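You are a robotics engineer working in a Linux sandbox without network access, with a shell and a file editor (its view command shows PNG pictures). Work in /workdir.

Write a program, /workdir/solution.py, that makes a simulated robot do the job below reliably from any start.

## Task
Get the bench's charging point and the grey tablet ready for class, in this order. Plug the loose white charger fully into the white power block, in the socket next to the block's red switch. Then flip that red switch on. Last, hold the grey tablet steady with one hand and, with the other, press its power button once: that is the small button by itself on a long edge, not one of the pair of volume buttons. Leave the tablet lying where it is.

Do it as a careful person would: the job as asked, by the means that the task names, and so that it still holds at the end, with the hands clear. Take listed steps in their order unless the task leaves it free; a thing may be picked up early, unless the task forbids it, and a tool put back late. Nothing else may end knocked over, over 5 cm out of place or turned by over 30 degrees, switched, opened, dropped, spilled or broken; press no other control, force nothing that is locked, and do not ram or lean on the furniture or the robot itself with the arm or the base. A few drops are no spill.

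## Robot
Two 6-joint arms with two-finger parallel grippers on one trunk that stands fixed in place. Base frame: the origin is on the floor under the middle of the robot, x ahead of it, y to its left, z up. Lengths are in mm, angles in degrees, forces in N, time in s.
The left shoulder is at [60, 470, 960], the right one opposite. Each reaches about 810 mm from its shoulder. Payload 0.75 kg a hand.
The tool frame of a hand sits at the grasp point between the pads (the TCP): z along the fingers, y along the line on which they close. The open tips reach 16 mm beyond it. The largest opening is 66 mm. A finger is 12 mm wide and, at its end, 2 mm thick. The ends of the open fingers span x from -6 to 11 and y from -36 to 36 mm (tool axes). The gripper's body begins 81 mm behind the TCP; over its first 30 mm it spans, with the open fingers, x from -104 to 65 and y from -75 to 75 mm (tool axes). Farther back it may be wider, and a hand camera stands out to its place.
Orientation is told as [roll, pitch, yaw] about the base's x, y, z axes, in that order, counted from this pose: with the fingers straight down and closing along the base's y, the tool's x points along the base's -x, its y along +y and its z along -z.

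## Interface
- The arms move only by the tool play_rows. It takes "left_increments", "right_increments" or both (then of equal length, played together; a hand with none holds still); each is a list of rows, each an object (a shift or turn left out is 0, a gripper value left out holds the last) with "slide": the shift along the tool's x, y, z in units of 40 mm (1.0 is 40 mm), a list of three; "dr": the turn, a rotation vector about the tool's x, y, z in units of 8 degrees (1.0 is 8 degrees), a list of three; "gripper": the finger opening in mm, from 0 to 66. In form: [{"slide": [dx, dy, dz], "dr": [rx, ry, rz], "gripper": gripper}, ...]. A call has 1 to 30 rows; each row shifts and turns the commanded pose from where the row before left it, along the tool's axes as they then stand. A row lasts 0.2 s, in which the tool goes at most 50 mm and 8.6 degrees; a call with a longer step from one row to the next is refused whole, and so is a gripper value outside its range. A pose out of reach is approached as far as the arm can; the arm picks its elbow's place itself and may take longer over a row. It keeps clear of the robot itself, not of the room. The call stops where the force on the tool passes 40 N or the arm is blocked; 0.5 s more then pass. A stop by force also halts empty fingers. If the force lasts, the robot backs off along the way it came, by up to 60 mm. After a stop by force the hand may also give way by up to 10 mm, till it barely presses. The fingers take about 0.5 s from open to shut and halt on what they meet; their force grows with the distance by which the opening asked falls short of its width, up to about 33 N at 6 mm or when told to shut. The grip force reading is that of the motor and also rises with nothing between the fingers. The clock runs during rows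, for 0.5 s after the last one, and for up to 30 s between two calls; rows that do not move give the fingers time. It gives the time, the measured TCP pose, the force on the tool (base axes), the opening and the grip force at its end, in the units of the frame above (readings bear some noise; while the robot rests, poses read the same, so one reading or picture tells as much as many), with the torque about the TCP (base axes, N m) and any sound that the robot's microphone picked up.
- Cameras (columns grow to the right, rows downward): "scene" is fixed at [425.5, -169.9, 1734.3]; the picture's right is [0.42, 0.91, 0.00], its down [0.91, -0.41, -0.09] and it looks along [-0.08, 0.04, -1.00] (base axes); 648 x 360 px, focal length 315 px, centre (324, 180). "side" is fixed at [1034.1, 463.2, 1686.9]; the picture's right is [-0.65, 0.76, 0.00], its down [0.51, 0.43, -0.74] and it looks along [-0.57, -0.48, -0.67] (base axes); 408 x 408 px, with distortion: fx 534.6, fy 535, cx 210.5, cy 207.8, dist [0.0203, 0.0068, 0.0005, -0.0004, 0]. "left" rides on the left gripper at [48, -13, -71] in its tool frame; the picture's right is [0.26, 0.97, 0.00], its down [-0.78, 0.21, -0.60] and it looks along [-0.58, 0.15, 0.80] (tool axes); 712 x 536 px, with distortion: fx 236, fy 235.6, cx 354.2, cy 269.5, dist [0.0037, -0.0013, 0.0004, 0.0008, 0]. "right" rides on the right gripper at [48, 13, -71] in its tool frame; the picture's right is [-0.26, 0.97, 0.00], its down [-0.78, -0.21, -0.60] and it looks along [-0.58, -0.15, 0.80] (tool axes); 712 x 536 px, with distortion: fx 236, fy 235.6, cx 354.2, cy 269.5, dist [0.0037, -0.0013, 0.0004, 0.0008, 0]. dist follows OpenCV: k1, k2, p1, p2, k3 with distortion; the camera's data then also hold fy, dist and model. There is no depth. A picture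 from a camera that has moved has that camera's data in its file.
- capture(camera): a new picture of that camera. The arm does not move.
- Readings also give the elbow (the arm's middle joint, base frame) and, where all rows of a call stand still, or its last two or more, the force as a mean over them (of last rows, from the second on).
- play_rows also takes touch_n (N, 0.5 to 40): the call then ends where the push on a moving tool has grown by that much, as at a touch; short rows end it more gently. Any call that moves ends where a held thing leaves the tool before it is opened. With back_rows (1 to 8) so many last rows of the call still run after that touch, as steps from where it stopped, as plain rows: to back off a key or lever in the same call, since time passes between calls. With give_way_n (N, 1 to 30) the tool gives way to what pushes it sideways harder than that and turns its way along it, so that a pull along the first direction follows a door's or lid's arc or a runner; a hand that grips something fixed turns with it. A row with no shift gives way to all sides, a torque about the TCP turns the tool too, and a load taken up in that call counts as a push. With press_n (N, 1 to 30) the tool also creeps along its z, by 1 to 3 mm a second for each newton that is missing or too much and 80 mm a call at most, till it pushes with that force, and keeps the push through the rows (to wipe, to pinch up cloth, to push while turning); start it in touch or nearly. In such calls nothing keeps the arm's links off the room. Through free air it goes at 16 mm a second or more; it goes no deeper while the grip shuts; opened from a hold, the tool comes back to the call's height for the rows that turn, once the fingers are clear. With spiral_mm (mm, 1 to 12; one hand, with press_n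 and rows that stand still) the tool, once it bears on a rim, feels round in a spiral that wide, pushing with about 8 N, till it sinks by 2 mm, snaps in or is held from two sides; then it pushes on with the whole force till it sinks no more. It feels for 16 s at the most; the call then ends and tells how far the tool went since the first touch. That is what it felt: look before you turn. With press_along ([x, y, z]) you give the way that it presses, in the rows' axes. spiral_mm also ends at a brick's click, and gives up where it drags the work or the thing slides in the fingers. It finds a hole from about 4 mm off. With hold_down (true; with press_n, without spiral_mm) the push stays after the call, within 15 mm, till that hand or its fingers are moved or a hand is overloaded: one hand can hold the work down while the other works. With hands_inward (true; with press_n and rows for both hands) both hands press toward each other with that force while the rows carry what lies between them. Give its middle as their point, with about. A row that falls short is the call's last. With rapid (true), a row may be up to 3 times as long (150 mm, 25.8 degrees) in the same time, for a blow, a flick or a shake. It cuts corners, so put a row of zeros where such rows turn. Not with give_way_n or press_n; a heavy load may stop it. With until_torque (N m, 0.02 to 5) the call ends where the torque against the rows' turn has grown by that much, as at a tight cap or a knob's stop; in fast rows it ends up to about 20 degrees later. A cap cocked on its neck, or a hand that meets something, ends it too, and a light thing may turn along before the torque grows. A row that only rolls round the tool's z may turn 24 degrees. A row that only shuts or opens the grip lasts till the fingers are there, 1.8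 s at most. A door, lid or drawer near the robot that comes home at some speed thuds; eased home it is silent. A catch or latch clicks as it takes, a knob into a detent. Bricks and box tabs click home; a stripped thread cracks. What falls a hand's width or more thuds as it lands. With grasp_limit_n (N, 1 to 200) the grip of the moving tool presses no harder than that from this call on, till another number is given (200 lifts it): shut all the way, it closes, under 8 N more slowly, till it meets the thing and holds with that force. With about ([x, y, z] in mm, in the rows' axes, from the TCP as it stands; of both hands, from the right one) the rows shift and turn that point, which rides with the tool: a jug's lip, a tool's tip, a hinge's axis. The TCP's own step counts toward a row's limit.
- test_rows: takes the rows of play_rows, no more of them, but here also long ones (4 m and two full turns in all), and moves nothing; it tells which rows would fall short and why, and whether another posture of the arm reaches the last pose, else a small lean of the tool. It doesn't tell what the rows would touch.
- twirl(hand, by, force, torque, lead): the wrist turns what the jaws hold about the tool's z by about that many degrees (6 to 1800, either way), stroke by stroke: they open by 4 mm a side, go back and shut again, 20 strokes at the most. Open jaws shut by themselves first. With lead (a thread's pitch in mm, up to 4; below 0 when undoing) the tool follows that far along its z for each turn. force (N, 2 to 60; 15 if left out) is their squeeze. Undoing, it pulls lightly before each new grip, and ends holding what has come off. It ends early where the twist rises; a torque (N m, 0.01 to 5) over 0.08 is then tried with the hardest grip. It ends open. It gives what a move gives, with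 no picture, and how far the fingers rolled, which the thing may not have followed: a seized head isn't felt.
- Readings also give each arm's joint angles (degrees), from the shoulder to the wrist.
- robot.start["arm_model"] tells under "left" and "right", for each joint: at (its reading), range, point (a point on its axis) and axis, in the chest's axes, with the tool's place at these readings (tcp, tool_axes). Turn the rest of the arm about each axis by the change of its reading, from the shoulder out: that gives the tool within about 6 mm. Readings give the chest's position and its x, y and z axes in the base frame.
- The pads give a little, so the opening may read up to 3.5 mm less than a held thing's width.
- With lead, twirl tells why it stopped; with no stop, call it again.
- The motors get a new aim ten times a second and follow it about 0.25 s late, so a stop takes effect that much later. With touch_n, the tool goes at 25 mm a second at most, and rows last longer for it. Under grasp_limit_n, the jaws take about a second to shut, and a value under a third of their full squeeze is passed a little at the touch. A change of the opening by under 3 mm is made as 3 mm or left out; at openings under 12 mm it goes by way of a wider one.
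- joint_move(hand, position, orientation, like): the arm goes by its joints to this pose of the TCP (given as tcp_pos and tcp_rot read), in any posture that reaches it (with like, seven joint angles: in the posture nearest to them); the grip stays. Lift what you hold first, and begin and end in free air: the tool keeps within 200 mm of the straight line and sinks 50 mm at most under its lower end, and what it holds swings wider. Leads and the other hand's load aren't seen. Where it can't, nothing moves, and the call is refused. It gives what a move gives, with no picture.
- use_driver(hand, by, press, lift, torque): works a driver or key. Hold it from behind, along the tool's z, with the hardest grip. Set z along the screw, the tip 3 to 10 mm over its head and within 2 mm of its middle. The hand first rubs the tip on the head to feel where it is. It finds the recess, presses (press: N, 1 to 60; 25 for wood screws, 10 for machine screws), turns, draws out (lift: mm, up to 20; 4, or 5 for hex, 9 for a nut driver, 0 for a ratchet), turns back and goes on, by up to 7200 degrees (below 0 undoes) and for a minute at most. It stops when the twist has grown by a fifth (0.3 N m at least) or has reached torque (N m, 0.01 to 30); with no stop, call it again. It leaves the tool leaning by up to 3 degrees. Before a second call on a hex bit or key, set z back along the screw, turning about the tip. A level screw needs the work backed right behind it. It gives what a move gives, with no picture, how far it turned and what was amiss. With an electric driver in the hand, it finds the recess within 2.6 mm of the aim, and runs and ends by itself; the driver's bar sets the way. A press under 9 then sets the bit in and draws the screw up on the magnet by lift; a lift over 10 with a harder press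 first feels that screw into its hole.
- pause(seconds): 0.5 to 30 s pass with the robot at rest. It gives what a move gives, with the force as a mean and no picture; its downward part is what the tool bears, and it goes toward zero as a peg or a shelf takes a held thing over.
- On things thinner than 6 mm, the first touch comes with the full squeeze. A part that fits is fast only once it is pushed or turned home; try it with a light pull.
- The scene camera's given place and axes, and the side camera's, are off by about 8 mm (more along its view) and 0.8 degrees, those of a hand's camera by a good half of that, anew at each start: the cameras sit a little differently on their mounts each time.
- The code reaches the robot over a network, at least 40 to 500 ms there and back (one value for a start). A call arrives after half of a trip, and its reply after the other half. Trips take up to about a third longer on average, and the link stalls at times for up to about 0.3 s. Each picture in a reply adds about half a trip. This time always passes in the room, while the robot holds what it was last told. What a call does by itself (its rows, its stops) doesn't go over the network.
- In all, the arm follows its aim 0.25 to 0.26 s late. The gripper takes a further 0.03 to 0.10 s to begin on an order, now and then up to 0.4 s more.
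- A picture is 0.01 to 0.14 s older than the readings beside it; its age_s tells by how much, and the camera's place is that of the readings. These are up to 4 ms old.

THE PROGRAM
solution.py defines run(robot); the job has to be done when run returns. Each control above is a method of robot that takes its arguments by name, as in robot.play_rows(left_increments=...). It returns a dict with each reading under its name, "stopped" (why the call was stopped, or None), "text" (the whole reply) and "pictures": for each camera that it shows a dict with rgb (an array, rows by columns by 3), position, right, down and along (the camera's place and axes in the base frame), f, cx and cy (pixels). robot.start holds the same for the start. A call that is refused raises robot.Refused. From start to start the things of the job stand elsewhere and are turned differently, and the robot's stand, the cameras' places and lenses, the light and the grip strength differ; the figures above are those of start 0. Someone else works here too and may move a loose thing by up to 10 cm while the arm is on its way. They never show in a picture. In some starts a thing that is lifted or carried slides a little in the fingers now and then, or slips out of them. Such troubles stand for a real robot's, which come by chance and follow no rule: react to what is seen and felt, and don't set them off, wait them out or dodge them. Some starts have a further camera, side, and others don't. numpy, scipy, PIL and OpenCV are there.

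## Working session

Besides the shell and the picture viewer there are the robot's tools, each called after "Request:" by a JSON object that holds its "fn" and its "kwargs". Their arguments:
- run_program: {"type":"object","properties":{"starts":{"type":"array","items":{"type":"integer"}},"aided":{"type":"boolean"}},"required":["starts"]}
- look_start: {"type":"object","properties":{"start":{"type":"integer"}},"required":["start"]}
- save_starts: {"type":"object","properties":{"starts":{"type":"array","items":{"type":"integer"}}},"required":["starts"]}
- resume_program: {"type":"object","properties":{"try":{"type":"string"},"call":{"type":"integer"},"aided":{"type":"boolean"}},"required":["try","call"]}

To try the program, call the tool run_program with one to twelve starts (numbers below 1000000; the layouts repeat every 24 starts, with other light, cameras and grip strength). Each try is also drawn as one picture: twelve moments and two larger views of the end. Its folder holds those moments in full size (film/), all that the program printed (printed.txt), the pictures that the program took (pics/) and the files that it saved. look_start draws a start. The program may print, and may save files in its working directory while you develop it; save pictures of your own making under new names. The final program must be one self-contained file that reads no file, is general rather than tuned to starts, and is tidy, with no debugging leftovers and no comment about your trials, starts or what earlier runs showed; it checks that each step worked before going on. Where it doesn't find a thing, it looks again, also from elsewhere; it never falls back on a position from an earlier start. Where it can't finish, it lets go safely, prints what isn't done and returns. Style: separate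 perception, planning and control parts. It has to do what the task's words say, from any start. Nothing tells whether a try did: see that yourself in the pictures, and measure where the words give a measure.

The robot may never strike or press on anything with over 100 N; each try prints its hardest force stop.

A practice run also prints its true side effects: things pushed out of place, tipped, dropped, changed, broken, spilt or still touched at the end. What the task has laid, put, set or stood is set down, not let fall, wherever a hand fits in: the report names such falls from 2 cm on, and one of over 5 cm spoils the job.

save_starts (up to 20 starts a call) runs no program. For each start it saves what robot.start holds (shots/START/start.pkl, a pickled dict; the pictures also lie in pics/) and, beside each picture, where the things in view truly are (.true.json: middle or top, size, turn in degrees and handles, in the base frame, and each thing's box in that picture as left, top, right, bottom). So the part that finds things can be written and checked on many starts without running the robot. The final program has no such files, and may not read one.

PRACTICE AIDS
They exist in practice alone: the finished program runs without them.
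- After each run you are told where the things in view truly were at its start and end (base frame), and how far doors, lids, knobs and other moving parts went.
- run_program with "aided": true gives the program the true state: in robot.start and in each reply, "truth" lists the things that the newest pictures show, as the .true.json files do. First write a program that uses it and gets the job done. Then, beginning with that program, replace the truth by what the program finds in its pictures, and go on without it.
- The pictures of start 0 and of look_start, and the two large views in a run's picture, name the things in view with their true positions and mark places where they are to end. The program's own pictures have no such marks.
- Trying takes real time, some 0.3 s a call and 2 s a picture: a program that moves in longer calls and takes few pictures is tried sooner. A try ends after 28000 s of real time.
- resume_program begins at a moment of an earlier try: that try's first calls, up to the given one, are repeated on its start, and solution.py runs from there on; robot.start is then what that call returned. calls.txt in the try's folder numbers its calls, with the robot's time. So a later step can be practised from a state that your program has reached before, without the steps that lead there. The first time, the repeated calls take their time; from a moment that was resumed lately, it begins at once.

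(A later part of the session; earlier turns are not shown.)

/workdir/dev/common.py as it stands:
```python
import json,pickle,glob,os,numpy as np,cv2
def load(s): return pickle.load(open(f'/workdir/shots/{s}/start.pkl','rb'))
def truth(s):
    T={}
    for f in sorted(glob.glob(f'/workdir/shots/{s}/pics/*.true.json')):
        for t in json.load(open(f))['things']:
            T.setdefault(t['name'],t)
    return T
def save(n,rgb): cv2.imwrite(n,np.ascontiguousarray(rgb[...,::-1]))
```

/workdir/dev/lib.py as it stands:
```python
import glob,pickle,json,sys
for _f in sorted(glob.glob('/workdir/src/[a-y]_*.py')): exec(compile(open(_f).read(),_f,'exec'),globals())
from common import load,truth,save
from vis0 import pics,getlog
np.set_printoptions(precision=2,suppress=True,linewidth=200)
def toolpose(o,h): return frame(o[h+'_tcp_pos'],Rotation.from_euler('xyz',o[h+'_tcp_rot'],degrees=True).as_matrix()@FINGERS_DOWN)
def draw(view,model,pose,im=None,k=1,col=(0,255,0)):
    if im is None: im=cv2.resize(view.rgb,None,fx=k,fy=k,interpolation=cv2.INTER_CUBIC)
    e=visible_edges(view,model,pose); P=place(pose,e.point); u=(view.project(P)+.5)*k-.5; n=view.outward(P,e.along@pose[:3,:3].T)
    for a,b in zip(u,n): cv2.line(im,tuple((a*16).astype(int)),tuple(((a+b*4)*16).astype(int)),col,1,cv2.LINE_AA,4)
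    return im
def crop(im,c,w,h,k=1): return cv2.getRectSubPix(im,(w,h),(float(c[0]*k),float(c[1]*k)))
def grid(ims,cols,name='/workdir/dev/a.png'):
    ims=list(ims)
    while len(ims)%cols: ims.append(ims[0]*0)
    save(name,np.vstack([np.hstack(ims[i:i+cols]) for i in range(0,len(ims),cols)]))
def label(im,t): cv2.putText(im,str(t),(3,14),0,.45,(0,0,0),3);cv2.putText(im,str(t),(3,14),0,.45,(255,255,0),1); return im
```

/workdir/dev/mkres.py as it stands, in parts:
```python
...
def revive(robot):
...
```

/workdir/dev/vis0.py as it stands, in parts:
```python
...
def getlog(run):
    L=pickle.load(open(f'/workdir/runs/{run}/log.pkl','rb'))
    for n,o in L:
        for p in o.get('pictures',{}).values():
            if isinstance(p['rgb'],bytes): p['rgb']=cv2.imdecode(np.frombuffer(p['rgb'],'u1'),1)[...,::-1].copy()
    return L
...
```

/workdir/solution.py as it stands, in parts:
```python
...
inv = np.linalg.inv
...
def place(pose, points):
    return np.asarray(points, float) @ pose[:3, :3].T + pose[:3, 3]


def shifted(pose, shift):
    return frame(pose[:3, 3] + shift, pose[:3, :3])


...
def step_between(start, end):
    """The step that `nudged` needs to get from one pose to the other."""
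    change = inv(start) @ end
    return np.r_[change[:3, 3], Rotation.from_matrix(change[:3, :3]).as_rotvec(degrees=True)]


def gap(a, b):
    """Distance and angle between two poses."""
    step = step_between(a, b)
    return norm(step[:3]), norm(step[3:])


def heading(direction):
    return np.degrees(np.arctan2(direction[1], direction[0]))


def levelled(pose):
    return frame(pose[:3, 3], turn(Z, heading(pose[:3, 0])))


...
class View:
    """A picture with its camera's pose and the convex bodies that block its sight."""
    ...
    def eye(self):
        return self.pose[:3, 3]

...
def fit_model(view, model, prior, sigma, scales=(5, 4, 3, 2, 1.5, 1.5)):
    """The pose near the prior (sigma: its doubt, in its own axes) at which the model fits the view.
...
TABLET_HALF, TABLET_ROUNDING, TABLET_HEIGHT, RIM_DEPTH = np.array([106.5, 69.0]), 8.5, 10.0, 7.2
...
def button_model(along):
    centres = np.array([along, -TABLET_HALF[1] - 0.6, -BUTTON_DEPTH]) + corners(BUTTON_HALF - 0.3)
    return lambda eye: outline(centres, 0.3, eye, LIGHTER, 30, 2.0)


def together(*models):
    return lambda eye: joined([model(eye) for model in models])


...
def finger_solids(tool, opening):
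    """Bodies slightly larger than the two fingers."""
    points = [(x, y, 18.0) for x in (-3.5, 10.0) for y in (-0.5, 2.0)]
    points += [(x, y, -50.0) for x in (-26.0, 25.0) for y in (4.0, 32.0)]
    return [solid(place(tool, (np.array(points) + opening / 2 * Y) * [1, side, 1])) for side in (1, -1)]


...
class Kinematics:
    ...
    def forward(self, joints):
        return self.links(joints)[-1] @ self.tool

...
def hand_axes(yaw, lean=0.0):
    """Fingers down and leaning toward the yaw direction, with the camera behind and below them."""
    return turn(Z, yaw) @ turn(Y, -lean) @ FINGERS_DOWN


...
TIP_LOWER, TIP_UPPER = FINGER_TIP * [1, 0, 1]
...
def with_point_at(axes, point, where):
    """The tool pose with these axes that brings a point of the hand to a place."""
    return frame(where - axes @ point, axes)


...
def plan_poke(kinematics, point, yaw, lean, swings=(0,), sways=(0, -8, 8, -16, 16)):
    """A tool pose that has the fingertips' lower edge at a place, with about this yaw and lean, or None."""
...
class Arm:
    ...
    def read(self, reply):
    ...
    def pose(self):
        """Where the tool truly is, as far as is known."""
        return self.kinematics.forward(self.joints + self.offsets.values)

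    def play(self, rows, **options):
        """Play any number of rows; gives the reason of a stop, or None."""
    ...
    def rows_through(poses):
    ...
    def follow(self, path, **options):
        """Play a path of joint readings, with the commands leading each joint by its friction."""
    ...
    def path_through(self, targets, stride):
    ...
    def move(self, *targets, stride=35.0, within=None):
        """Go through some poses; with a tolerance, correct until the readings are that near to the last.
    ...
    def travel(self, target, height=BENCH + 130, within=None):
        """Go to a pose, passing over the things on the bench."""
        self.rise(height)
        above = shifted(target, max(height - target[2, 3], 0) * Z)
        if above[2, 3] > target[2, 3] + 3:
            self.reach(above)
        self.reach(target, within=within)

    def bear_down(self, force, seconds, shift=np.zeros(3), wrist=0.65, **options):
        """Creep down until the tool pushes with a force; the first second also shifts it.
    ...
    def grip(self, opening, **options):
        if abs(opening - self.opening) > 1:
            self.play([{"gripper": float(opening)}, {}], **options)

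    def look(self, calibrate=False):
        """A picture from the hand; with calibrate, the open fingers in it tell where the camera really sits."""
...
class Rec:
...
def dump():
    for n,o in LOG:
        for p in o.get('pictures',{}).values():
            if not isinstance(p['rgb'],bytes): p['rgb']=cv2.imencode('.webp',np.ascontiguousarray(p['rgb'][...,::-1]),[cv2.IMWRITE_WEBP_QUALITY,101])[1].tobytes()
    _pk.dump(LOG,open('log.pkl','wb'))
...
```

Request:
{"fn": "resume_program", "kwargs": {"try": "032_start100", "call": 100, "aided": true}}

```text
start 100: the program ran to its end; ended at 232 s after 89 calls; force stops 0; side effects: tablet is still touched; picture: runs/040_start100/film.png
truly, at the start (base frame, mm): charger middle [325.0, -144.0, 736.0], turned 146.0 degrees; desk socket middle [577.0, -285.0, 746.0], turned -90.0 degrees; power block switch middle [497.0, -280.0, 748.0], turned to -12.0 degrees (shut -12.0, open 12.0); tablet middle [290.0, 70.0, 710.0], turned 90.0 degrees; grey tablet power button middle [368.0, 2.0, 712.0], slid to -0.0 (shut 0.0, open 0.0); charging plug middle [415.0, 51.0, 708.0], turned 0.0 degrees; charging lead middle [505.0, -117.0, 710.0]; spray bottle trigger middle [730.0, 13.0, 930.0], turned to -0.0 degrees (shut 0.0, open 20.0); spray bottle middle [730.0, 50.0, 840.0], turned 90.0 degrees
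truly, at the end (base frame, mm): charger middle [577.0, -285.0, 771.0], turned -90.0 degrees; desk socket middle [577.0, -285.0, 746.0], turned -90.0 degrees; power block switch middle [497.0, -280.0, 748.0], turned to 11.9 degrees (shut -12.0, open 12.0); tablet middle [293.0, 67.0, 710.0], turned 93.0 degrees; grey tablet power button middle [374.0, 3.0, 712.0], slid to -0.0 (shut 0.0, open 0.0); charging plug middle [415.0, 51.0, 708.0], turned -3.0 degrees; charging lead middle [541.0, -100.0, 714.0]; spray bottle middle [730.0, 50.0, 840.0], turned 90.0 degrees; highlighter middle [671.0, 265.0, 713.0], turned 95.0 degrees; highlighter cap middle [716.0, 270.0, 713.0], turned 95.0 degrees; pen middle [680.0, 325.0, 710.0], turned -4.0 degrees
truly, parts that move: power block switch turns from -12 (shut) to 12 (open) degrees: -12 at the start, -12 to 11.9 on the way, 11.9 at the end; grey tablet power button slides from 0 (shut) to 0 (open) mm: -0 at the start, -0 to 0.3 on the way, -0 at the end; spray bottle trigger turns from 0 (shut) to 20 (open) degrees: -0 at the start, -0 to -0 on the way, -0 at the end; grey tablet volume down button slides from 0 (shut) to 0 (open) mm: -0 at the start, -0 to -0 on the way, -0 at the end
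h -3.5 0.63 95 [ 76.82 -76.21  -7.86] (0, -0.0, [371.0, 0.0, 712.0], [705.0, 715.0])
   57 56.7 0.0 [ 75.24 -71.6   -6.75] 0 -0.0 [371.0, 0.0, 712.0] [705.0, 715.0]
   54 53.7 0.1 [ 75.72 -69.79  -6.18] 0 -0.0 [371.0, 0.0, 712.0] [705.0, 715.0]
   51 51.0 0.5 [ 75.97 -69.44  -5.67] 266 0.0 [371.0, 0.0, 712.0] [705.0, 715.0]
   48 48.6 1.3 [ 76.63 -68.59  -3.04] 267 0.2 [372.0, 1.0, 712.0] [705.0, 715.0] click click
   45 45.0 0.6 [ 77.45 -67.59  -5.65] 0 0.1 [373.0, 2.0, 712.0] [705.0, 715.0] click click click
   42 42.6 1.7 [ 77.52 -66.76  -3.58] 272 None None [705.0, 715.0] click
   45 45.9 0.5 [ 76.64 -67.04  -3.14] 273 0.0 [374.0, 3.0, 712.0] [705.0, 715.0]
   48 48.9 0.4 [ 77.02 -67.06  -3.49] 272 -0.0 [374.0, 3.0, 712.0] [705.0, 715.0]
   51 51.9 0.1 [ 76.71 -68.29  -3.58] 273 -0.0 [374.0, 3.0, 712.0] [705.0, 715.0]
   54 54.9 0.0 [ 76.93 -69.18  -1.79] 273 -0.0 [374.0, 3.0, 712.0] [705.0, 715.0]
   66 66.0 0.1 [ 76.95 -74.21  -2.7 ] 273 -0.0 [374.0, 3.0, 712.0] [705.0, 715.0]
h -3.5 0.64 95 [ 74.46 -77.13  -5.41] (273, -0.0, [374.0, 3.0, 712.0], [705.0, 715.0])
   57 57.0 0.1 [ 76.3  -71.85   0.27] 273 -0.0 [374.0, 3.0, 712.0] [705.0, 715.0]
   54 54.0 0.0 [ 76.84 -70.45   1.26] 273 -0.0 [374.0, 3.0, 712.0] [705.0, 715.0]
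   51 51.0 0.0 [ 77.31 -68.68   1.99] 272 -0.0 [374.0, 3.0, 712.0] [705.0, 715.0]
   48 48.0 0.2 [ 77.48 -67.     3.12] 272 None None [705.0, 715.0]
   45 45.0 0.0 [ 78.3  -64.57   5.57] 272 None None [705.0, 715.0]
   42 42.0 0.1 [ 78.37 -62.56   6.28] 272 None None [705.0, 715.0]
   45 45.0 0.2 [ 77.83 -64.39   5.61] 272 None None [705.0, 715.0]
   48 48.0 0.1 [ 79.01 -65.51   6.64] 271 None None [705.0, 715.0]
   51 51.0 0.0 [ 77.63 -68.19   3.36] 271 -0.0 [374.0, 3.0, 712.0] [705.0, 715.0]
   54 54.0 0.0 [ 77.67 -69.42   3.57] 272 -0.0 [374.0, 3.0, 712.0] [705.0, 715.0]
   66 66.0 0.1 [ 78.3  -75.4    4.31] 273 -0.0 [374.0, 3.0, 712.0] [705.0, 715.0]
```

```bash
cd /workdir/dev; cat > t39.py <<'E'
from lib import *
L=getlog(sys.argv[1]); st=L[0][1]; last=st; D=[]
mounts={h:inv(toolpose(st,h))@View(st['pictures'][h] | {'rgb':np.zeros((4,4,3),np.uint8)}).pose for h in ('left','right')}
for name,o in L[1:]:
    if name=='tag': continue
    if 'right_tcp_pos' in o: last=o
    if name=='capture':
        for h,p in o['pictures'].items():
            if h in mounts:
                t=View(p|{'rgb':np.zeros((4,4,3),np.uint8)}).pose@inv(mounts[h]); D.append(np.r_[t[:3,3]-toolpose(last,h)[:3,3],gap(t,toolpose(last,h))[1]])
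D=np.array(D); print(np.abs(D).mean(0),np.abs(D).max(0)); print([k for k in L[-3][1]]); print([ (n,list(o)) for n,o in L if n=='capture'][0])
E
python3 t39.py 032_start103
cat > e19.py <<'E'
def bl(view):
    r=view.rgb.astype(int); return int(((r[...,2]-r[...,0]>70)&(r[...,1]-r[...,0]>40)).mean()*1000)
def run(robot):
    robot=Rec(robot); job=revive(robot); arm=job.right; holder=job.left; button=78.5; self=job
    T=levelled(self.tablet); T[2,3]=self.tablet[2,3]
    tool=plan_poke(holder.kinematics, place(T, [HX, HY, 0.0]), heading(-T[:3, 1]), 36.0, sways=(0,))
    holder.move(shifted(tool, 12 * Z), stride=12.0, within=2.5)
    holder.follow(holder.path_through([shifted(tool, 2 * Z)], 4.0))
    print(holder.bear_down(HF, 3.0, hold_down=True),holder.pose[:3,3]-tool[:3,3],step_between(tool,holder.pose)[3:],holder.force)
    face = np.array([button, -TABLET_HALF[1] - 1.2, 0])
    tool=with_point_at(hand_axes(85,23),TIP_UPPER,face)
    def before(distance, height=0.0): return self.tablet @ shifted(tool, [0, -distance, height])
    def sight(doubt):
        view = arm.look()
        view.blockers += finger_solids(holder.pose, holder.opening)
        fit = fit_model(view, together(tablet_model, button_model(button)), self.tablet, doubt)
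        return view,fit
    def at(T): return place(inv(T)@arm.pose,TIP_UPPER)
    def state():
        b=bl(holder.look()); robot.truth={}; arm.look(); t=robot.truth.get('grey tablet power button',{})
        return b,t.get('now'),t.get('centre'),robot.truth.get('tablet',{}).get('foot_top_z')
    arm.travel(before(45, 95))
    for distance, height, doubt in ((45, 95, [10, 10, 6, 3, 3, 4]), (18, 50, [3, 3, 3, 1, 1, 1.5]), (10, 18, [2, 2, 2, 0.5, 0.5, 0.7])):
        arm.move(before(distance, height), stride=20.0, within=1 + height / 10)
        view,fit=sight(doubt); self.tablet = fit.pose; print(round(fit.support,2),np.degrees(fit.pose[2,:2]),fit.spread)
    print(state())
    arm.grip(0)
    for depth in (7,7,7,5,9,7,7,7):
        arm.move(before(7,-4), stride=6.0, within=1.2); p=at(self.tablet); arm.heard=[]; holder.heard=[]
        arm.follow(arm.path_through([before(-depth,-4.5)],4.0)); q=at(self.tablet); f=arm.force; s=state(); h=arm.heard+holder.heard; arm.heard=[]; holder.heard=[]
        arm.move(before(12,-2),stride=10.)
        print(depth,p,'in',q,*s,*h,'| out',bl(holder.look()),*arm.heard,*holder.heard)
    dump()
HX,HY,HF=10,45,20.
E
python3 mkres.py 032_start100 96 e19.py; python3 -m py_compile ../solution.py
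```

```text
[0.88 0.28 0.36 0.08] [1.39 0.98 1.11 0.24]
['name', 'hand', 'q0', 's0', 'goal', 'q', 'slack', 'n', 'k']
('capture', ['stopped', 'text', 'taken', 'pictures', 'args'])
```

Request:
{"fn": "resume_program", "kwargs": {"try": "032_start100", "call": 96, "aided": true}}

```text
start 100: the program ran to its end; ended at 225 s after 67 calls; force stops 0; side effects: tablet is still touched; picture: runs/041_start100/film.png
truly, at the start (base frame, mm): charger middle [325.0, -144.0, 736.0], turned 146.0 degrees; desk socket middle [577.0, -285.0, 746.0], turned -90.0 degrees; power block switch middle [497.0, -280.0, 748.0], turned to -12.0 degrees (shut -12.0, open 12.0); tablet middle [290.0, 70.0, 710.0], turned 90.0 degrees; grey tablet power button middle [368.0, 2.0, 712.0], slid to -0.0 (shut 0.0, open 0.0); charging plug middle [415.0, 51.0, 708.0], turned 0.0 degrees; charging lead middle [505.0, -117.0, 710.0]; spray bottle trigger middle [730.0, 13.0, 930.0], turned to -0.0 degrees (shut 0.0, open 20.0); spray bottle middle [730.0, 50.0, 840.0], turned 90.0 degrees
truly, at the end (base frame, mm): charger middle [577.0, -285.0, 771.0], turned -90.0 degrees; desk socket middle [577.0, -285.0, 746.0], turned -90.0 degrees; power block switch middle [497.0, -280.0, 748.0], turned to 11.9 degrees (shut -12.0, open 12.0); tablet middle [294.0, 68.0, 713.0], turned 91.0 degrees; charging plug middle [415.0, 51.0, 708.0], turned -3.0 degrees; grey tablet volume down button middle [262.0, -1.0, 720.0], slid to -0.0 (shut 0.0, open 0.0); grey tablet volume up button middle [240.0, -1.0, 720.0], slid to -0.0 (shut 0.0, open 0.0); charging lead middle [541.0, -100.0, 714.0]; spray bottle middle [730.0, 50.0, 840.0], turned 90.0 degrees;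 highlighter middle [671.0, 265.0, 713.0], turned 95.0 degrees; pen middle [680.0, 325.0, 710.0], turned -4.0 degrees; highlighter cap middle [716.0, 270.0, 713.0], turned 95.0 degrees
truly, parts that move: power block switch turns from -12 (shut) to 12 (open) degrees: -12 at the start, -12 to 11.9 on the way, 11.9 at the end; grey tablet power button slides from 0 (shut) to 0 (open) mm: -0 at the start, -0 to -0 on the way, -0 at the end; spray bottle trigger turns from 0 (shut) to 20 (open) degrees: -0 at the start, -0 to -0 on the way, -0 at the end; grey tablet volume down button slides from 0 (shut) to 0 (open) mm: -0 at the start, -0 to -0 on the way, -0 at the end; grey tablet volume up button slides from 0 (shut) to 0 (open) mm: -0 at the start, -0 to -0 on the way, -0 at the end
None [ 1.54 -0.16 -2.27] [-1.46 -3.89 -0.38] [-5.4  5.6 34.3]
0.66 [ 2.92 -1.95] [0.39 0.62 0.84 0.63 0.51 0.38]
0.87 [ 0.47 -3.86] [0.19 0.37 0.32 0.36 0.25 0.22]
0.82 [ 0.41 -4.  ] [0.21 0.51 0.33 0.32 0.18 0.2 ]
(0, -0.0, [370.0, -1.0, 720.0], [702.0, 723.0])
7 [ 78.78 -77.06  -4.63] in [ 80.63 -69.32  -9.61] 72 None None [702.0, 723.0] | out 72
7 [ 79.28 -77.01  -4.45] in [ 81.42 -69.35  -9.31] 0 None None [702.0, 723.0] click | out 0
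7 [ 78.98 -77.14  -4.73] in [ 79.74 -68.82  -9.73] 0 None None [702.0, 723.0] | out 0
5 [ 78.33 -77.57  -3.37] in [ 79.87 -69.41  -7.89] 72 None None [702.0, 723.0] click | out 72
9 [ 78.85 -76.69  -4.58] in [ 81.11 -68.24  -9.86] 0 None None [702.0, 723.0] click | out 0
7 [ 78.14 -76.62  -3.69] in [ 80.56 -68.22  -9.22] 72 None None [702.0, 723.0] click | out 72
7 [ 78.64 -76.93  -3.99] in [ 80.17 -68.81  -7.54] 0 None None [702.0, 723.0] | out 0
7 [ 78.73 -76.94  -3.63] in [ 79.99 -68.33  -9.03] 71 None None [702.0, 723.0] click | out 71
```

```bash
cd /workdir/dev; sed -i 's/^HX,HY,HF=.*/HX,HY,HF=8,8,20./' e19.py; python3 mkres.py 032_start100 96 e19.py; python3 -m py_compile ../solution.py
```

```text
(no output)
```

Request:
{"fn": "resume_program", "kwargs": {"try": "032_start100", "call": 96, "aided": true}}

```text
start 100: the program ran to its end; ended at 224 s after 65 calls; force stops 1, the hardest at 40 N; side effects: tablet is still touched; picture: runs/042_start100/film.png
truly, at the start (base frame, mm): charger middle [325.0, -144.0, 736.0], turned 146.0 degrees; desk socket middle [577.0, -285.0, 746.0], turned -90.0 degrees; power block switch middle [497.0, -280.0, 748.0], turned to -12.0 degrees (shut -12.0, open 12.0); tablet middle [290.0, 70.0, 710.0], turned 90.0 degrees; grey tablet power button middle [368.0, 2.0, 712.0], slid to -0.0 (shut 0.0, open 0.0); charging plug middle [415.0, 51.0, 708.0], turned 0.0 degrees; charging lead middle [505.0, -117.0, 710.0]; spray bottle trigger middle [730.0, 13.0, 930.0], turned to -0.0 degrees (shut 0.0, open 20.0); spray bottle middle [730.0, 50.0, 840.0], turned 90.0 degrees
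truly, at the end (base frame, mm): charger middle [577.0, -285.0, 771.0], turned -90.0 degrees; desk socket middle [577.0, -285.0, 746.0], turned -90.0 degrees; power block switch middle [497.0, -280.0, 748.0], turned to 11.9 degrees (shut -12.0, open 12.0); tablet middle [294.0, 68.0, 710.0], turned 97.0 degrees; charging plug middle [415.0, 51.0, 708.0], turned -3.0 degrees; grey tablet volume down button middle [269.0, -4.0, 712.0], slid to -0.0 (shut 0.0, open 0.0); grey tablet volume up button middle [247.0, -7.0, 712.0], slid to -0.0 (shut 0.0, open 0.0); charging lead middle [541.0, -100.0, 714.0]; spray bottle middle [730.0, 50.0, 840.0], turned 90.0 degrees; highlighter middle [671.0, 265.0, 713.0], turned 95.0 degrees
truly, parts that move: power block switch turns from -12 (shut) to 12 (open) degrees: -12 at the start, -12 to 11.9 on the way, 11.9 at the end; grey tablet power button slides from 0 (shut) to 0 (open) mm: -0 at the start, -0 to -0 on the way, -0 at the end; spray bottle trigger turns from 0 (shut) to 20 (open) degrees: -0 at the start, -0 to -0 on the way, -0 at the end; grey tablet volume down button slides from 0 (shut) to 0 (open) mm: -0 at the start, -0 to -0 on the way, -0 at the end; grey tablet volume up button slides from 0 (shut) to 0 (open) mm: -0 at the start, -0 to -0 on the way, -0 at the end
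None [ 0.49 -2.8  -0.95] [-1.12 -4.26 -0.17] [-5.5  3.7 33.4]
0.98 [0.44 0.24] [0.18 0.32 0.3  0.25 0.25 0.18]
0.97 [0.33 0.15] [0.16 0.35 0.25 0.28 0.19 0.16]
0.85 [0.39 0.02] [0.19 0.47 0.28 0.27 0.15 0.16]
(0, -0.0, [373.0, 0.0, 712.0], [705.0, 715.0])
7 [ 79.04 -76.18  -3.7 ] in [ 80.09 -69.32  -6.77] 245 None None [705.0, 715.0] click | out 246
7 [ 78.1  -76.59  -3.43] in [ 79.84 -65.31  -5.77] 258 None None [705.0, 715.0] | out 258
7 [ 79.21 -76.53  -3.93] in [ 79.62 -64.28  -5.35] 261 None None [705.0, 715.0] | out 264
5 [ 78.58 -78.04  -3.85] in [ 79.17 -66.55  -5.16] 264 None None [705.0, 715.0] | out 263
9 [ 78.06 -77.27  -3.92] in [ 78.42 -62.3   -5.14] 267 None None [705.0, 715.0] | out 269
7 [ 78.92 -76.73  -4.04] in [ 79.17 -62.77  -4.57] 268 None None [705.0, 715.0] | out 267
7 [ 78.57 -78.23  -3.83] in [ 79.81 -63.39  -4.85] 268 None None [705.0, 715.0] | out 268
7 [ 78.57 -77.77  -3.46] in [ 78.54 -64.21  -4.64] 269 None None [705.0, 715.0] | out 269
```

```bash
cd /workdir/dev; cat > t40.py <<'E'
from lib import *
L=getlog(sys.argv[1]); n=-1
for name,o in L:
    if name=='tag': continue
    n+=1
    if 'left_tcp_pos' in o and int(sys.argv[2])<=n<int(sys.argv[3]):
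        a=o.get('args',{})
        print(n,o['clock'],[(k[0],len(v)) for k,v in a.items() if 'incr' in k],'L',o['left_tcp_pos'],o['left_tcp_rot'],o['left_ft_force'],'R',o['right_tcp_pos'],o['right_ft_force'],(o.get('stopped') or '')[:40],o.get('heard') or '')
E
python3 t40.py 042_start100 3 32
```

```text
3 171.2 [('l', 15)] L [305.0, 83.8, 735.2] [0.6, -40.0, -84.0] [-5.5, 3.7, 33.4] R [329.0, -399.2, 978.6] [4.2, 1.3, -4.0]  
4 175.1 [('r', 16)] L [305.3, 83.9, 735.0] [0.3, -40.2, -83.5] [-6.0, 5.4, 33.4] R [364.7, -49.6, 828.6] [-8.4, -11.2, 4.5]  
5 176.0 [('r', 1)] L [305.3, 83.9, 735.0] [0.3, -40.2, -83.4] [-5.7, 4.9, 32.8] R [365.2, -46.6, 822.3] [-7.8, -10.6, 4.2]  
6 176.9 [('r', 1)] L [305.4, 83.8, 735.0] [0.2, -40.2, -83.3] [-6.3, 5.1, 33.1] R [366.6, -43.8, 823.3] [12.8, 13.0, -5.4]  
8 178.8 [('r', 4)] L [305.5, 83.8, 735.0] [0.2, -40.3, -83.2] [-5.8, 4.9, 33.1] R [373.5, -25.0, 778.2] [-8.2, -11.3, 5.1]  
10 180.5 [('r', 2)] L [305.5, 83.8, 734.9] [0.2, -40.3, -83.2] [-5.6, 4.7, 32.8] R [373.8, -16.6, 747.9] [-9.1, -12.8, 6.5]  
14 182.9 [('r', 2)] L [305.5, 83.8, 735.0] [0.1, -40.3, -83.1] [-5.8, 4.4, 32.3] R [374.0, -15.0, 747.1] [-5.9, -6.6, 5.6]  
15 184.5 [('r', 4)] L [305.6, 83.8, 735.0] [0.1, -40.3, -83.1] [-6.5, 3.3, 31.7] R [373.9, -15.3, 727.1] [-8.7, -11.2, 7.3]  
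16 186.0 [('r', 4)] L [306.4, 83.9, 735.6] [0.1, -40.5, -83.0] [0.3, 0.6, 1.9] R [374.7, -8.3, 724.1] [10.4, 11.5, -3.1] stopped in row 4 (left hand): the force  click
19 187.8 [('r', 3)] L [306.3, 83.8, 735.6] [0.1, -40.5, -83.1] [0.5, 2.2, 0.7] R [373.8, -20.3, 735.0] [11.1, 13.4, -8.6]  
21 189.4 [('r', 3)] L [306.3, 83.7, 735.7] [0.1, -40.5, -83.1] [-0.1, 1.8, 1.7] R [374.5, -16.6, 733.0] [-9.3, -13.2, 5.3]  
22 190.4 [('r', 2)] L [306.3, 83.7, 735.7] [0.1, -40.5, -83.1] [-0.4, 1.4, 2.0] R [373.1, -15.7, 727.4] [-11.7, -12.4, 5.6]  
23 191.9 [('r', 4)] L [306.3, 83.6, 735.7] [0.1, -40.5, -83.0] [0.2, 1.0, 1.0] R [374.3, -4.3, 725.1] [-11.1, -14.7, 5.4]  
26 193.7 [('r', 3)] L [306.3, 83.6, 735.7] [0.1, -40.5, -83.1] [-0.6, 1.9, 1.8] R [371.8, -19.8, 728.9] [11.0, 14.1, -8.6]  
28 194.9 [('r', 1)] L [306.3, 83.5, 735.7] [0.1, -40.5, -83.1] [0.3, 0.8, 0.2] R [373.2, -17.6, 726.6] [-9.8, -12.9, 5.5]  
29 195.9 [('r', 1)] L [306.3, 83.5, 735.6] [0.1, -40.5, -83.1] [0.2, 1.5, 2.2] R [374.2, -15.6, 726.9] [-8.9, -11.7, 6.8]  
30 197.4 [('r', 4)] L [306.3, 83.5, 735.7] [0.1, -40.5, -83.1] [0.1, 0.8, 2.9] R [373.9, -3.3, 725.5] [-11.0, -14.2, 6.2]  
```

```bash
cd /workdir/dev; cat > e20.py <<'E'
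def bl(view):
    r=view.rgb.astype(int); return int(((r[...,2]-r[...,0]>70)&(r[...,1]-r[...,0]>40)).mean()*1000)
def run(robot):
    robot=Rec(robot); job=revive(robot); arm=job.right; holder=job.left; button=78.5; self=job; K=arm.kinematics
    face = np.array([button+2.5, -TABLET_HALF[1] - 1.0, 0])
    tool=with_point_at(hand_axes(85,23),TIP_UPPER,face)
    def before(distance, height=0.0): return self.tablet @ shifted(tool, [0, -distance, height])
    def sight(doubt):
        view = arm.look()
        view.blockers += finger_solids(holder.pose, holder.opening)
        fit = fit_model(view, together(tablet_model, button_model(button)), self.tablet, doubt)
        return view,fit
    def at(T): return place(inv(T)@arm.pose,TIP_UPPER)
    def state():
        b=bl(holder.look()); robot.truth={}; robot.capture(camera='scene'); t=robot.truth.get('tablet',{})
        return b,t.get('yaw')
    arm.travel(before(45, 95))
    for distance, height, doubt in ((45, 95, [10, 10, 6, 3, 3, 4]), (18, 50, [3, 3, 3, 1, 1, 1.5]), (10, 18, [2, 2, 2, 0.5, 0.5, 0.7])):
        arm.move(before(distance, height), stride=20.0, within=1 + height / 10)
        view,fit=sight(doubt); self.tablet = fit.pose
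    arm.grip(0)
    lever=place(self.tablet,face)-K.points[0]; v=np.cross(K.axes[0],lever)*np.pi/180; vn=v@self.tablet[:3,1]; print(v,vn)
    def swing(mm,speed):
        n=int(abs(mm)/speed)+1; q=arm.joints.copy()
        return arm.follow([q+np.eye(6)[0]*mm/vn*k/n for k in range(1,n+1)])
    for depth,sp in ((4,2.5),(4,2.5),(5,2.5),(5,2.5),(3,2.5),(6,2.5),(5,4),(5,4),(5,1.5),(5,1.5)):
        start=shifted(before(0,-4),-v/vn*5)
        arm.move(start, stride=6.0, within=1.2); p0=at(self.tablet)
        arm.play(arm.rows_through([K.forward(arm.joints+arm.slack),K.forward(arm.joints)])); arm.slack=np.zeros(6)
        p=at(self.tablet); arm.heard=[]; holder.heard=[]
        swing(face[1]-p[1]+depth,sp); q=at(self.tablet); s=state(); h=arm.heard+holder.heard; arm.heard=[]; holder.heard=[]
        swing(-5-depth,5)
        print(depth,sp,p0[2].round(1),p,'in',q,*s,*h,'| out',at(self.tablet),bl(holder.look()),*arm.heard,*holder.heard)
    dump()
E
python3 mkres.py 032_start100 100 e20.py; python3 -m py_compile ../solution.py
```

```text
(no output)
```

Request:
{"fn": "resume_program", "kwargs": {"try": "032_start100", "call": 100, "aided": true}}

```text
start 100: the program ran to its end; ended at 252 s after 92 calls; force stops 0; side effects: tablet is still touched; picture: runs/043_start100/film.png
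truly, at the start (base frame, mm): charger middle [325.0, -144.0, 736.0], turned 146.0 degrees; desk socket middle [577.0, -285.0, 746.0], turned -90.0 degrees; power block switch middle [497.0, -280.0, 748.0], turned to -12.0 degrees (shut -12.0, open 12.0); tablet middle [290.0, 70.0, 710.0], turned 90.0 degrees; grey tablet power button middle [368.0, 2.0, 712.0], slid to -0.0 (shut 0.0, open 0.0); charging plug middle [415.0, 51.0, 708.0], turned 0.0 degrees; charging lead middle [505.0, -117.0, 710.0]; spray bottle trigger middle [730.0, 13.0, 930.0], turned to -0.0 degrees (shut 0.0, open 20.0); spray bottle middle [730.0, 50.0, 840.0], turned 90.0 degrees
truly, at the end (base frame, mm): charger middle [577.0, -285.0, 771.0], turned -90.0 degrees; desk socket middle [577.0, -285.0, 746.0], turned -90.0 degrees; power block switch middle [497.0, -280.0, 748.0], turned to 11.9 degrees (shut -12.0, open 12.0); tablet middle [293.0, 67.0, 710.0], turned 93.0 degrees; charging plug middle [415.0, 51.0, 708.0], turned -3.0 degrees; grey tablet volume down button middle [263.0, -3.0, 712.0], slid to -0.0 (shut 0.0, open 0.0); charging lead middle [541.0, -100.0, 714.0]; spray bottle middle [730.0, 50.0, 840.0], turned 90.0 degrees; highlighter middle [671.0, 265.0, 713.0], turned 95.0 degrees; pen middle [680.0, 325.0, 710.0], turned -4.0 degrees; highlighter cap middle [716.0, 270.0, 713.0], turned 95.0 degrees
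truly, parts that move: power block switch turns from -12 (shut) to 12 (open) degrees: -12 at the start, -12 to 11.9 on the way, 11.9 at the end; grey tablet power button slides from 0 (shut) to 0 (open) mm: -0 at the start, -0 to 0.3 on the way, -0 at the end; spray bottle trigger turns from 0 (shut) to 20 (open) degrees: -0 at the start, -0 to -0 on the way, -0 at the end; grey tablet volume down button slides from 0 (shut) to 0 (open) mm: -0 at the start, -0 to -0 on the way, -0 at the end; grey tablet volume up button slides from 0 (shut) to 0 (open) mm: -0 at the start, -0 to -0 on the way, -0 at the end
[-8.17  5.47  0.  ] 5.693643177242734
4 2.5 -3.6 [ 90.58 -74.21  -2.98] in [ 83.82 -69.62  -2.91] 265 91.0 click | out [ 93.01 -76.61  -3.12] 265
4 2.5 -4.0 [ 87.73 -74.08  -3.89] in [ 80.48 -69.11  -3.93] 0 91.0 click | out [ 89.95 -76.1   -3.74] 0
5 2.5 -3.4 [ 88.55 -75.21  -3.55] in [ 77.76 -68.15  -3.66] 269 92.0 click | out [ 87.03 -73.99  -3.15] 269
5 2.5 -3.9 [ 87.86 -74.49  -3.89] in [ 79.11 -67.52  -3.18] 268 92.0 | out [ 89.18 -73.73  -2.75] 0
3 2.5 -4.0 [ 88.9  -75.49  -4.33] in [ 80.02 -67.5   -4.01] 269 92.0 | out [ 88.01 -74.28  -3.94] 269
6 2.5 -3.4 [ 88.66 -74.31  -3.2 ] in [ 79.22 -67.47  -3.01] 268 92.0 | out [ 91.07 -75.46  -2.51] 268
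5 4 -5.0 [ 88.34 -75.25  -4.82] in [ 76.62 -67.26  -4.82] 0 93.0 click | out [ 87.46 -74.92  -4.81] 0
5 4 -3.5 [ 88.7  -74.84  -3.17] in [ 77.23 -66.89  -2.73] 0 93.0 | out [ 88.86 -73.89  -2.54] 0
5 1.5 -4.3 [ 88.32 -76.27  -4.79] in [ 74.55 -66.57  -4.23] 272 93.0 | out [ 86.33 -74.61  -4.16] 274
5 1.5 -3.6 [ 88.4  -74.43  -3.12] in [ 77.76 -66.1   -2.87] 273 93.0 | out [ 90.76 -74.52  -2.49] 273
```

```bash
cd /workdir/dev; cat > e21.py <<'E'
def bl(view):
    r=view.rgb.astype(int); return int(((r[...,2]-r[...,0]>70)&(r[...,1]-r[...,0]>40)).mean()*1000)
def run(robot):
    robot=Rec(robot); job=revive(robot); arm=job.right; holder=job.left; button=78.5; self=job; K=arm.kinematics
    face = np.array([button+2.5, -TABLET_HALF[1] - 1.0, 0])
    tool=with_point_at(hand_axes(85,23),TIP_UPPER,face)
    def before(distance, height=0.0): return self.tablet @ shifted(tool, [0, -distance, height])
    def sight(doubt):
        view = arm.look()
        view.blockers += finger_solids(holder.pose, holder.opening)
        fit = fit_model(view, together(tablet_model, button_model(button)), self.tablet, doubt)
        return view,fit
    def at(T): return place(inv(T)@arm.pose,TIP_UPPER)
    def state():
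        b=bl(holder.look()); robot.truth={}; robot.capture(camera='scene'); t=robot.truth.get('tablet',{})
        return b,t.get('yaw')
    arm.travel(before(45, 95))
    for distance, height, doubt in ((45, 95, [10, 10, 6, 3, 3, 4]), (18, 50, [3, 3, 3, 1, 1, 1.5])):
        arm.move(before(distance, height), stride=20.0, within=1 + height / 10)
        view,fit=sight(doubt); self.tablet = fit.pose
    lever=place(self.tablet,face)-K.points[0]; v=np.cross(K.axes[0],lever)*np.pi/180; vn=v@self.tablet[:3,1]; print(v,vn)
    def swing(mm,speed):
        n=int(abs(mm)/speed)+1; q=arm.joints.copy()
        return arm.follow([q+np.eye(6)[0]*mm/vn*k/n for k in range(1,n+1)])
    for depth,sp,z in PLAN:
        arm.move(before(10,18),stride=20.,within=2.8); arm.grip(66.); view,fit=sight([2,2,2,.5,.5,1.]); self.tablet=fit.pose; arm.grip(0)
        start=shifted(before(0,z),-v/vn*4.5)
        arm.move(start, stride=6.0, within=1.2); p0=at(self.tablet)
        arm.play(arm.rows_through([K.forward(arm.joints+arm.slack),K.forward(arm.joints)])); arm.slack=np.zeros(6)
        p=at(self.tablet); arm.heard=[]; holder.heard=[]
        st=swing(face[1]-p[1]+depth,sp); q=at(self.tablet); f=arm.force; s=state(); h=arm.heard+holder.heard; arm.heard=[]; holder.heard=[]
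        swing(-5-depth,6)
        print(depth,sp,round(fit.support,2),p,'in',q,f,st or '',*s,*h,'| out',bl(holder.look()),*arm.heard,*holder.heard)
    dump()
PLAN=[(8,2.5,-4.8)]*3+[(8,4.5,-4.8)]*3+[(11,3.5,-4.8)]*3+[(8,3.5,-3.5)]*3
E
python3 mkres.py 032_start100 100 e21.py; python3 -m py_compile ../solution.py
```

```text
(no output)
```

Request:
{"fn": "resume_program", "kwargs": {"try": "032_start100", "call": 100, "aided": true}}

```text
start 100: the program ran to its end; ended at 343 s after 168 calls; force stops 0; side effects: tablet is still touched; picture: runs/044_start100/film.png
truly, at the start (base frame, mm): charger middle [325.0, -144.0, 736.0], turned 146.0 degrees; desk socket middle [577.0, -285.0, 746.0], turned -90.0 degrees; power block switch middle [497.0, -280.0, 748.0], turned to -12.0 degrees (shut -12.0, open 12.0); tablet middle [290.0, 70.0, 710.0], turned 90.0 degrees; grey tablet power button middle [368.0, 2.0, 712.0], slid to -0.0 (shut 0.0, open 0.0); charging plug middle [415.0, 51.0, 708.0], turned 0.0 degrees; charging lead middle [505.0, -117.0, 710.0]; spray bottle trigger middle [730.0, 13.0, 930.0], turned to -0.0 degrees (shut 0.0, open 20.0); spray bottle middle [730.0, 50.0, 840.0], turned 90.0 degrees
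truly, at the end (base frame, mm): charger middle [577.0, -285.0, 771.0], turned -90.0 degrees; desk socket middle [577.0, -285.0, 746.0], turned -90.0 degrees; power block switch middle [497.0, -280.0, 748.0], turned to 11.9 degrees (shut -12.0, open 12.0); tablet middle [293.0, 73.0, 710.0], turned 120.0 degrees; charging plug middle [422.0, 53.0, 708.0], turned -5.0 degrees; grey tablet volume down button middle [298.0, -3.0, 712.0], slid to -0.0 (shut 0.0, open 0.0); grey tablet volume up button middle [278.0, -14.0, 712.0], slid to -0.0 (shut 0.0, open 0.0); charging lead middle [542.0, -99.0, 714.0]; spray bottle middle [730.0, 50.0, 840.0], turned 90.0 degrees; highlighter middle [671.0, 265.0, 713.0], turned 95.0 degrees; highlighter cap middle [716.0, 270.0, 713.0], turned 95.0 degrees; pen middle [680.0, 325.0, 710.0], turned -4.0 degrees
truly, parts that move: power block switch turns from -12 (shut) to 12 (open) degrees: -12 at the start, -12 to 11.9 on the way, 11.9 at the end; grey tablet power button slides from 0 (shut) to 0 (open) mm: -0 at the start, -0 to 0.3 on the way, -0 at the end; spray bottle trigger turns from 0 (shut) to 20 (open) degrees: -0 at the start, -0 to -0 on the way, -0 at the end; grey tablet volume down button slides from 0 (shut) to 0 (open) mm: -0 at the start, -0 to -0 on the way, -0 at the end; grey tablet volume up button slides from 0 (shut) to 0 (open) mm: -0 at the start, -0 to -0 on the way, -0 at the end
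[-8.18  5.49  0.  ] 5.750971905763148
8 2.5 0.85 [ 88.7  -73.22  -4.41] in [ 77.74 -65.09  -4.22] [ 2.5 -2.1 -0.4]  279 94.0 click | out 283
8 2.5 0.8 [ 88.47 -74.18  -4.17] in [ 77.29 -65.65  -4.07] [ 3.9 -1.2 -0.8]  0 97.0 click | out 0
8 2.5 0.86 [ 87.3  -75.13  -4.32] in [ 77.56 -64.47  -3.68] [-0.5 -7.2  0.6]  322 101.0 click | out 325
8 4.5 0.78 [ 86.16 -74.69  -4.71] in [ 75.14 -64.41  -4.99] [ 8.8  4.4 -1.3]  351 105.0 click click | out 354
8 4.5 0.77 [ 87.15 -75.19  -5.69] in [ 75.65 -63.86  -5.6 ] [ 7.8  4.3 -2.2]  0 109.0 click click | out 0
8 4.5 0.73 [ 86.6  -76.44  -5.99] in [ 75.89 -63.48  -5.54] [ 2.  -4.8 -1. ]  381 112.0 click | out 381
11 3.5 0.39 [ 86.48 -76.26  -5.64] in [ 79.59 -65.86  -4.15] [ 9.7 -1.2  0.3]  380 113.0 | out 380
11 3.5 0.47 [ 83.78 -76.61  -7.7 ] in [ 72.54 -63.28  -8.29] [15.8  7.2 -2.5]  375 119.0 | out 372
11 3.5 0.34 [ 85.87 -75.38  -3.5 ] in [ 76.01 -59.16  -2.17] [ 5.   0.2 -1.5]  374 119.0 | out 375
8 3.5 0.44 [ 82.81 -75.58  -4.49] in [ 74.87 -61.51  -3.31] [12.   7.5 -2.4]  374 119.0 | out 373
8 3.5 0.47 [ 84.19 -76.21  -4.37] in [ 75.33 -60.21  -3.06] [13.7  8.4 -3.4]  376 120.0 | out 375
8 3.5 0.49 [ 87.25 -76.62  -1.47] in [ 76.61 -59.42  -0.5 ] [ 3.5  0.1 -2. ]  375 120.0 | out 376
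```

```bash
cd /workdir/dev; cat > e22.py <<'E'
def bl(view):
    r=view.rgb.astype(int); return int(((r[...,2]-r[...,0]>70)&(r[...,1]-r[...,0]>40)).mean()*1000)
def run(robot):
    robot=Rec(robot); job=revive(robot); arm=job.right; holder=job.left; button=78.5; self=job; K=arm.kinematics
    TL=self.tablet.copy(); TR=None
    face = np.array([button+2.5, -TABLET_HALF[1] - 1.0, 0])
    tool=with_point_at(hand_axes(82,23),TIP_UPPER,face)
    def before(distance, height=0.0): return self.tablet @ shifted(tool, [0, -distance, height])
    def sight(doubt):
        view = arm.look()
        view.blockers += finger_solids(holder.pose, holder.opening)
        fit = fit_model(view, together(tablet_model, button_model(button)), self.tablet, doubt)
        return view,fit
    def at(T): return place(inv(T)@arm.pose,TIP_UPPER)
    def state():
        robot.truth={}; robot.capture(camera='scene'); t=robot.truth.get('tablet',{})
        return t.get('yaw'),t.get('centre'),t.get('foot_top_z')
    first=True
    for hx,hy,hf,roll in HOLDS:
        fit=fit_model(holder.look(),tablet_model,TL,[4,4,3,1,1,4]); TL=levelled(fit.pose)
        h=plan_poke(holder.kinematics, place(TL, [hx, hy, 0.0]), heading(-TL[:3, 1]), 36.0, sways=(roll,))
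        holder.move(shifted(h, 12 * Z), stride=12.0, within=2.5)
        holder.follow(holder.path_through([shifted(h, 2 * Z)], 4.0))
        st=holder.bear_down(hf, 3.0, hold_down=True)
        tips=place(inv(TL)@holder.pose,[TIP_LOWER+33*Y,TIP_LOWER-33*Y])
        print('HOLD',hx,hy,hf,roll,round(fit.support,2),st,tips.ravel(),holder.force,*state())
        if first:
            arm.travel(before(45, 95))
            for distance, height, doubt in ((45, 95, [10, 10, 6, 3, 3, 4]), (18, 50, [3, 3, 3, 1, 1, 1.5])):
                arm.move(before(distance, height), stride=20.0, within=1 + height / 10)
                view,fit=sight(doubt); self.tablet = fit.pose
            first=False
        lever=place(self.tablet,face)-K.points[0]; v=np.cross(K.axes[0],lever)*np.pi/180; vn=v@self.tablet[:3,1]
        def swing(mm,speed):
            n=int(abs(mm)/speed)+1; q=arm.joints.copy()
            return arm.follow([q+np.eye(6)[0]*mm/vn*k/n for k in range(1,n+1)])
        for depth,sp,z in [(7,2.5,-4.5)]*2:
            arm.move(before(12,25),stride=20.,within=2.8); arm.grip(66.); view,fit=sight([4,4,3,2,2,2.]); self.tablet=fit.pose; arm.grip(0)
            start=shifted(before(0,z),-v/vn*4.5)
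            arm.move(start, stride=6.0, within=1.2)
            arm.play(arm.rows_through([K.forward(arm.joints+arm.slack),K.forward(arm.joints)])); arm.slack=np.zeros(6)
            p=at(self.tablet); arm.heard=[]; holder.heard=[]
            st=swing(face[1]-p[1]+depth,sp); q=at(self.tablet); b=bl(holder.look()); s=state(); h=arm.heard+holder.heard; arm.heard=[]; holder.heard=[]
            swing(-5-depth,6)
            print(' ',round(fit.support,2),np.degrees(fit.pose[2,:2]),p,'in',q,st or '',b,*s[:2],*h,'| out',bl(holder.look()),*arm.heard,*holder.heard)
        arm.move(before(25,30),stride=20.)
        holder.read(arm.reply); holder.move(shifted(holder.pose,45*Z))
    dump()
HOLDS=[(0,4,13.,0),(45,4,13.,0),(20,4,13.,3),(20,4,13.,-3)]
E
python3 mkres.py 032_start100 96 e22.py; python3 -m py_compile ../solution.py
```

```text
(no output)
```

Request:
{"fn": "resume_program", "kwargs": {"try": "032_start100", "call": 96, "aided": true}}

```text
start 100: the program ran to its end; ended at 322 s after 139 calls; force stops 0; side effects: none; picture: runs/045_start100/film.png
truly, at the start (base frame, mm): charger middle [325.0, -144.0, 736.0], turned 146.0 degrees; desk socket middle [577.0, -285.0, 746.0], turned -90.0 degrees; power block switch middle [497.0, -280.0, 748.0], turned to -12.0 degrees (shut -12.0, open 12.0); tablet middle [290.0, 70.0, 710.0], turned 90.0 degrees; grey tablet power button middle [368.0, 2.0, 712.0], slid to -0.0 (shut 0.0, open 0.0); charging plug middle [415.0, 51.0, 708.0], turned 0.0 degrees; charging lead middle [505.0, -117.0, 710.0]; spray bottle trigger middle [730.0, 13.0, 930.0], turned to -0.0 degrees (shut 0.0, open 20.0); spray bottle middle [730.0, 50.0, 840.0], turned 90.0 degrees
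truly, at the end (base frame, mm): charger middle [577.0, -285.0, 771.0], turned -90.0 degrees; desk socket middle [577.0, -285.0, 746.0], turned -90.0 degrees; power block switch middle [497.0, -280.0, 748.0], turned to 11.9 degrees (shut -12.0, open 12.0); tablet middle [297.0, 76.0, 710.0], turned 101.0 degrees; grey tablet power button middle [387.0, 24.0, 712.0], slid to -0.0 (shut 0.0, open 0.0); charging plug middle [420.0, 52.0, 708.0], turned -4.0 degrees; grey tablet volume down button middle [277.0, 2.0, 712.0], slid to -0.0 (shut 0.0, open 0.0); grey tablet volume up button middle [255.0, -2.0, 712.0], slid to -0.0 (shut 0.0, open 0.0); charging lead middle [542.0, -100.0, 714.0]; spray bottle middle [730.0, 50.0, 840.0], turned 90.0 degrees; highlighter middle [671.0, 265.0, 713.0], turned 95.0 degrees; pen middle [680.0, 325.0, 710.0], turned -4.0 degrees; highlighter cap middle [716.0, 270.0, 713.0], turned 95.0 degrees
truly, parts that move: power block switch turns from -12 (shut) to 12 (open) degrees: -12 at the start, -12 to 11.9 on the way, 11.9 at the end; grey tablet power button slides from 0 (shut) to 0 (open) mm: -0 at the start, -0 to -0 on the way, -0 at the end; spray bottle trigger turns from 0 (shut) to 20 (open) degrees: -0 at the start, -0 to -0 on the way, -0 at the end; grey tablet volume down button slides from 0 (shut) to 0 (open) mm: -0 at the start, -0 to -0 on the way, -0 at the end; grey tablet volume up button slides from 0 (shut) to 0 (open) mm: -0 at the start, -0 to -0 on the way, -0 at the end
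HOLD 0 4 13.0 0 0.99 None [ 33.63   0.23   0.42 -32.36  -0.28  -0.18] [-3.9  2.  21.2] 93.0 [292.0, 68.0, 711.0] [703.0, 718.0]
  0.52 [ 2.02 -1.49] [ 83.84 -75.39  -4.33] in [ 71.09 -66.22  -4.17]  0 97.0 [293.0, 70.0, 711.0] | out 0
  0.54 [ 2.75 -2.67] [ 87.6  -73.43  -4.56] in [ 77.06 -62.56  -2.82]  0 98.0 [293.0, 70.0, 710.0] | out 0
HOLD 45 4 13.0 0 0.96 None [83.89  1.99  1.33 17.91  0.49  0.21] [-3.3  1.2 19. ] 92.0 [294.0, 70.0, 710.0] [705.0, 715.0]
  0.51 [ 2.06 -0.31] [ 86.34 -71.72  -3.22] in [ 79.68 -66.13  -2.45]  0 92.0 [294.0, 70.0, 710.0] | out 0
  0.47 [ 1.94 -0.58] [ 85.27 -73.3   -4.43] in [ 79.44 -69.32  -4.73]  0 95.0 [296.0, 70.0, 710.0] | out 0
HOLD 20 4 13.0 3 0.96 None [ 55.32  -0.37   2.91 -10.59  -1.64  -0.28] [ 0.4 -1.3 20.2] 98.0 [297.0, 70.0, 710.0] [705.0, 715.0]
  0.51 [ 1.8  -2.87] [ 86.5  -75.89  -5.4 ] in [ 75.66 -66.14  -4.77]  0 98.0 [297.0, 70.0, 710.0] | out 0
  0.53 [ 1.52 -2.27] [ 85.59 -74.46  -6.45] in [ 76.07 -67.27  -6.36]  0 101.0 [298.0, 70.0, 710.0] | out 0
HOLD 20 4 13.0 -3 0.94 None [ 54.54  -1.41  -1.23 -11.42  -0.66   0.94] [-1.6 -0.2 21.4] 97.0 [297.0, 74.0, 711.0] [704.0, 718.0]
  0.55 [ 0.33 -2.34] [ 86.19 -74.88  -5.21] in [ 79.33 -68.37  -3.91]  0 97.0 [298.0, 74.0, 711.0] | out 0
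  0.55 [-0.13 -1.88] [ 86.26 -74.48  -5.11] in [ 82.75 -72.22  -5.22]  0 98.0 [298.0, 74.0, 711.0] | out 0
```

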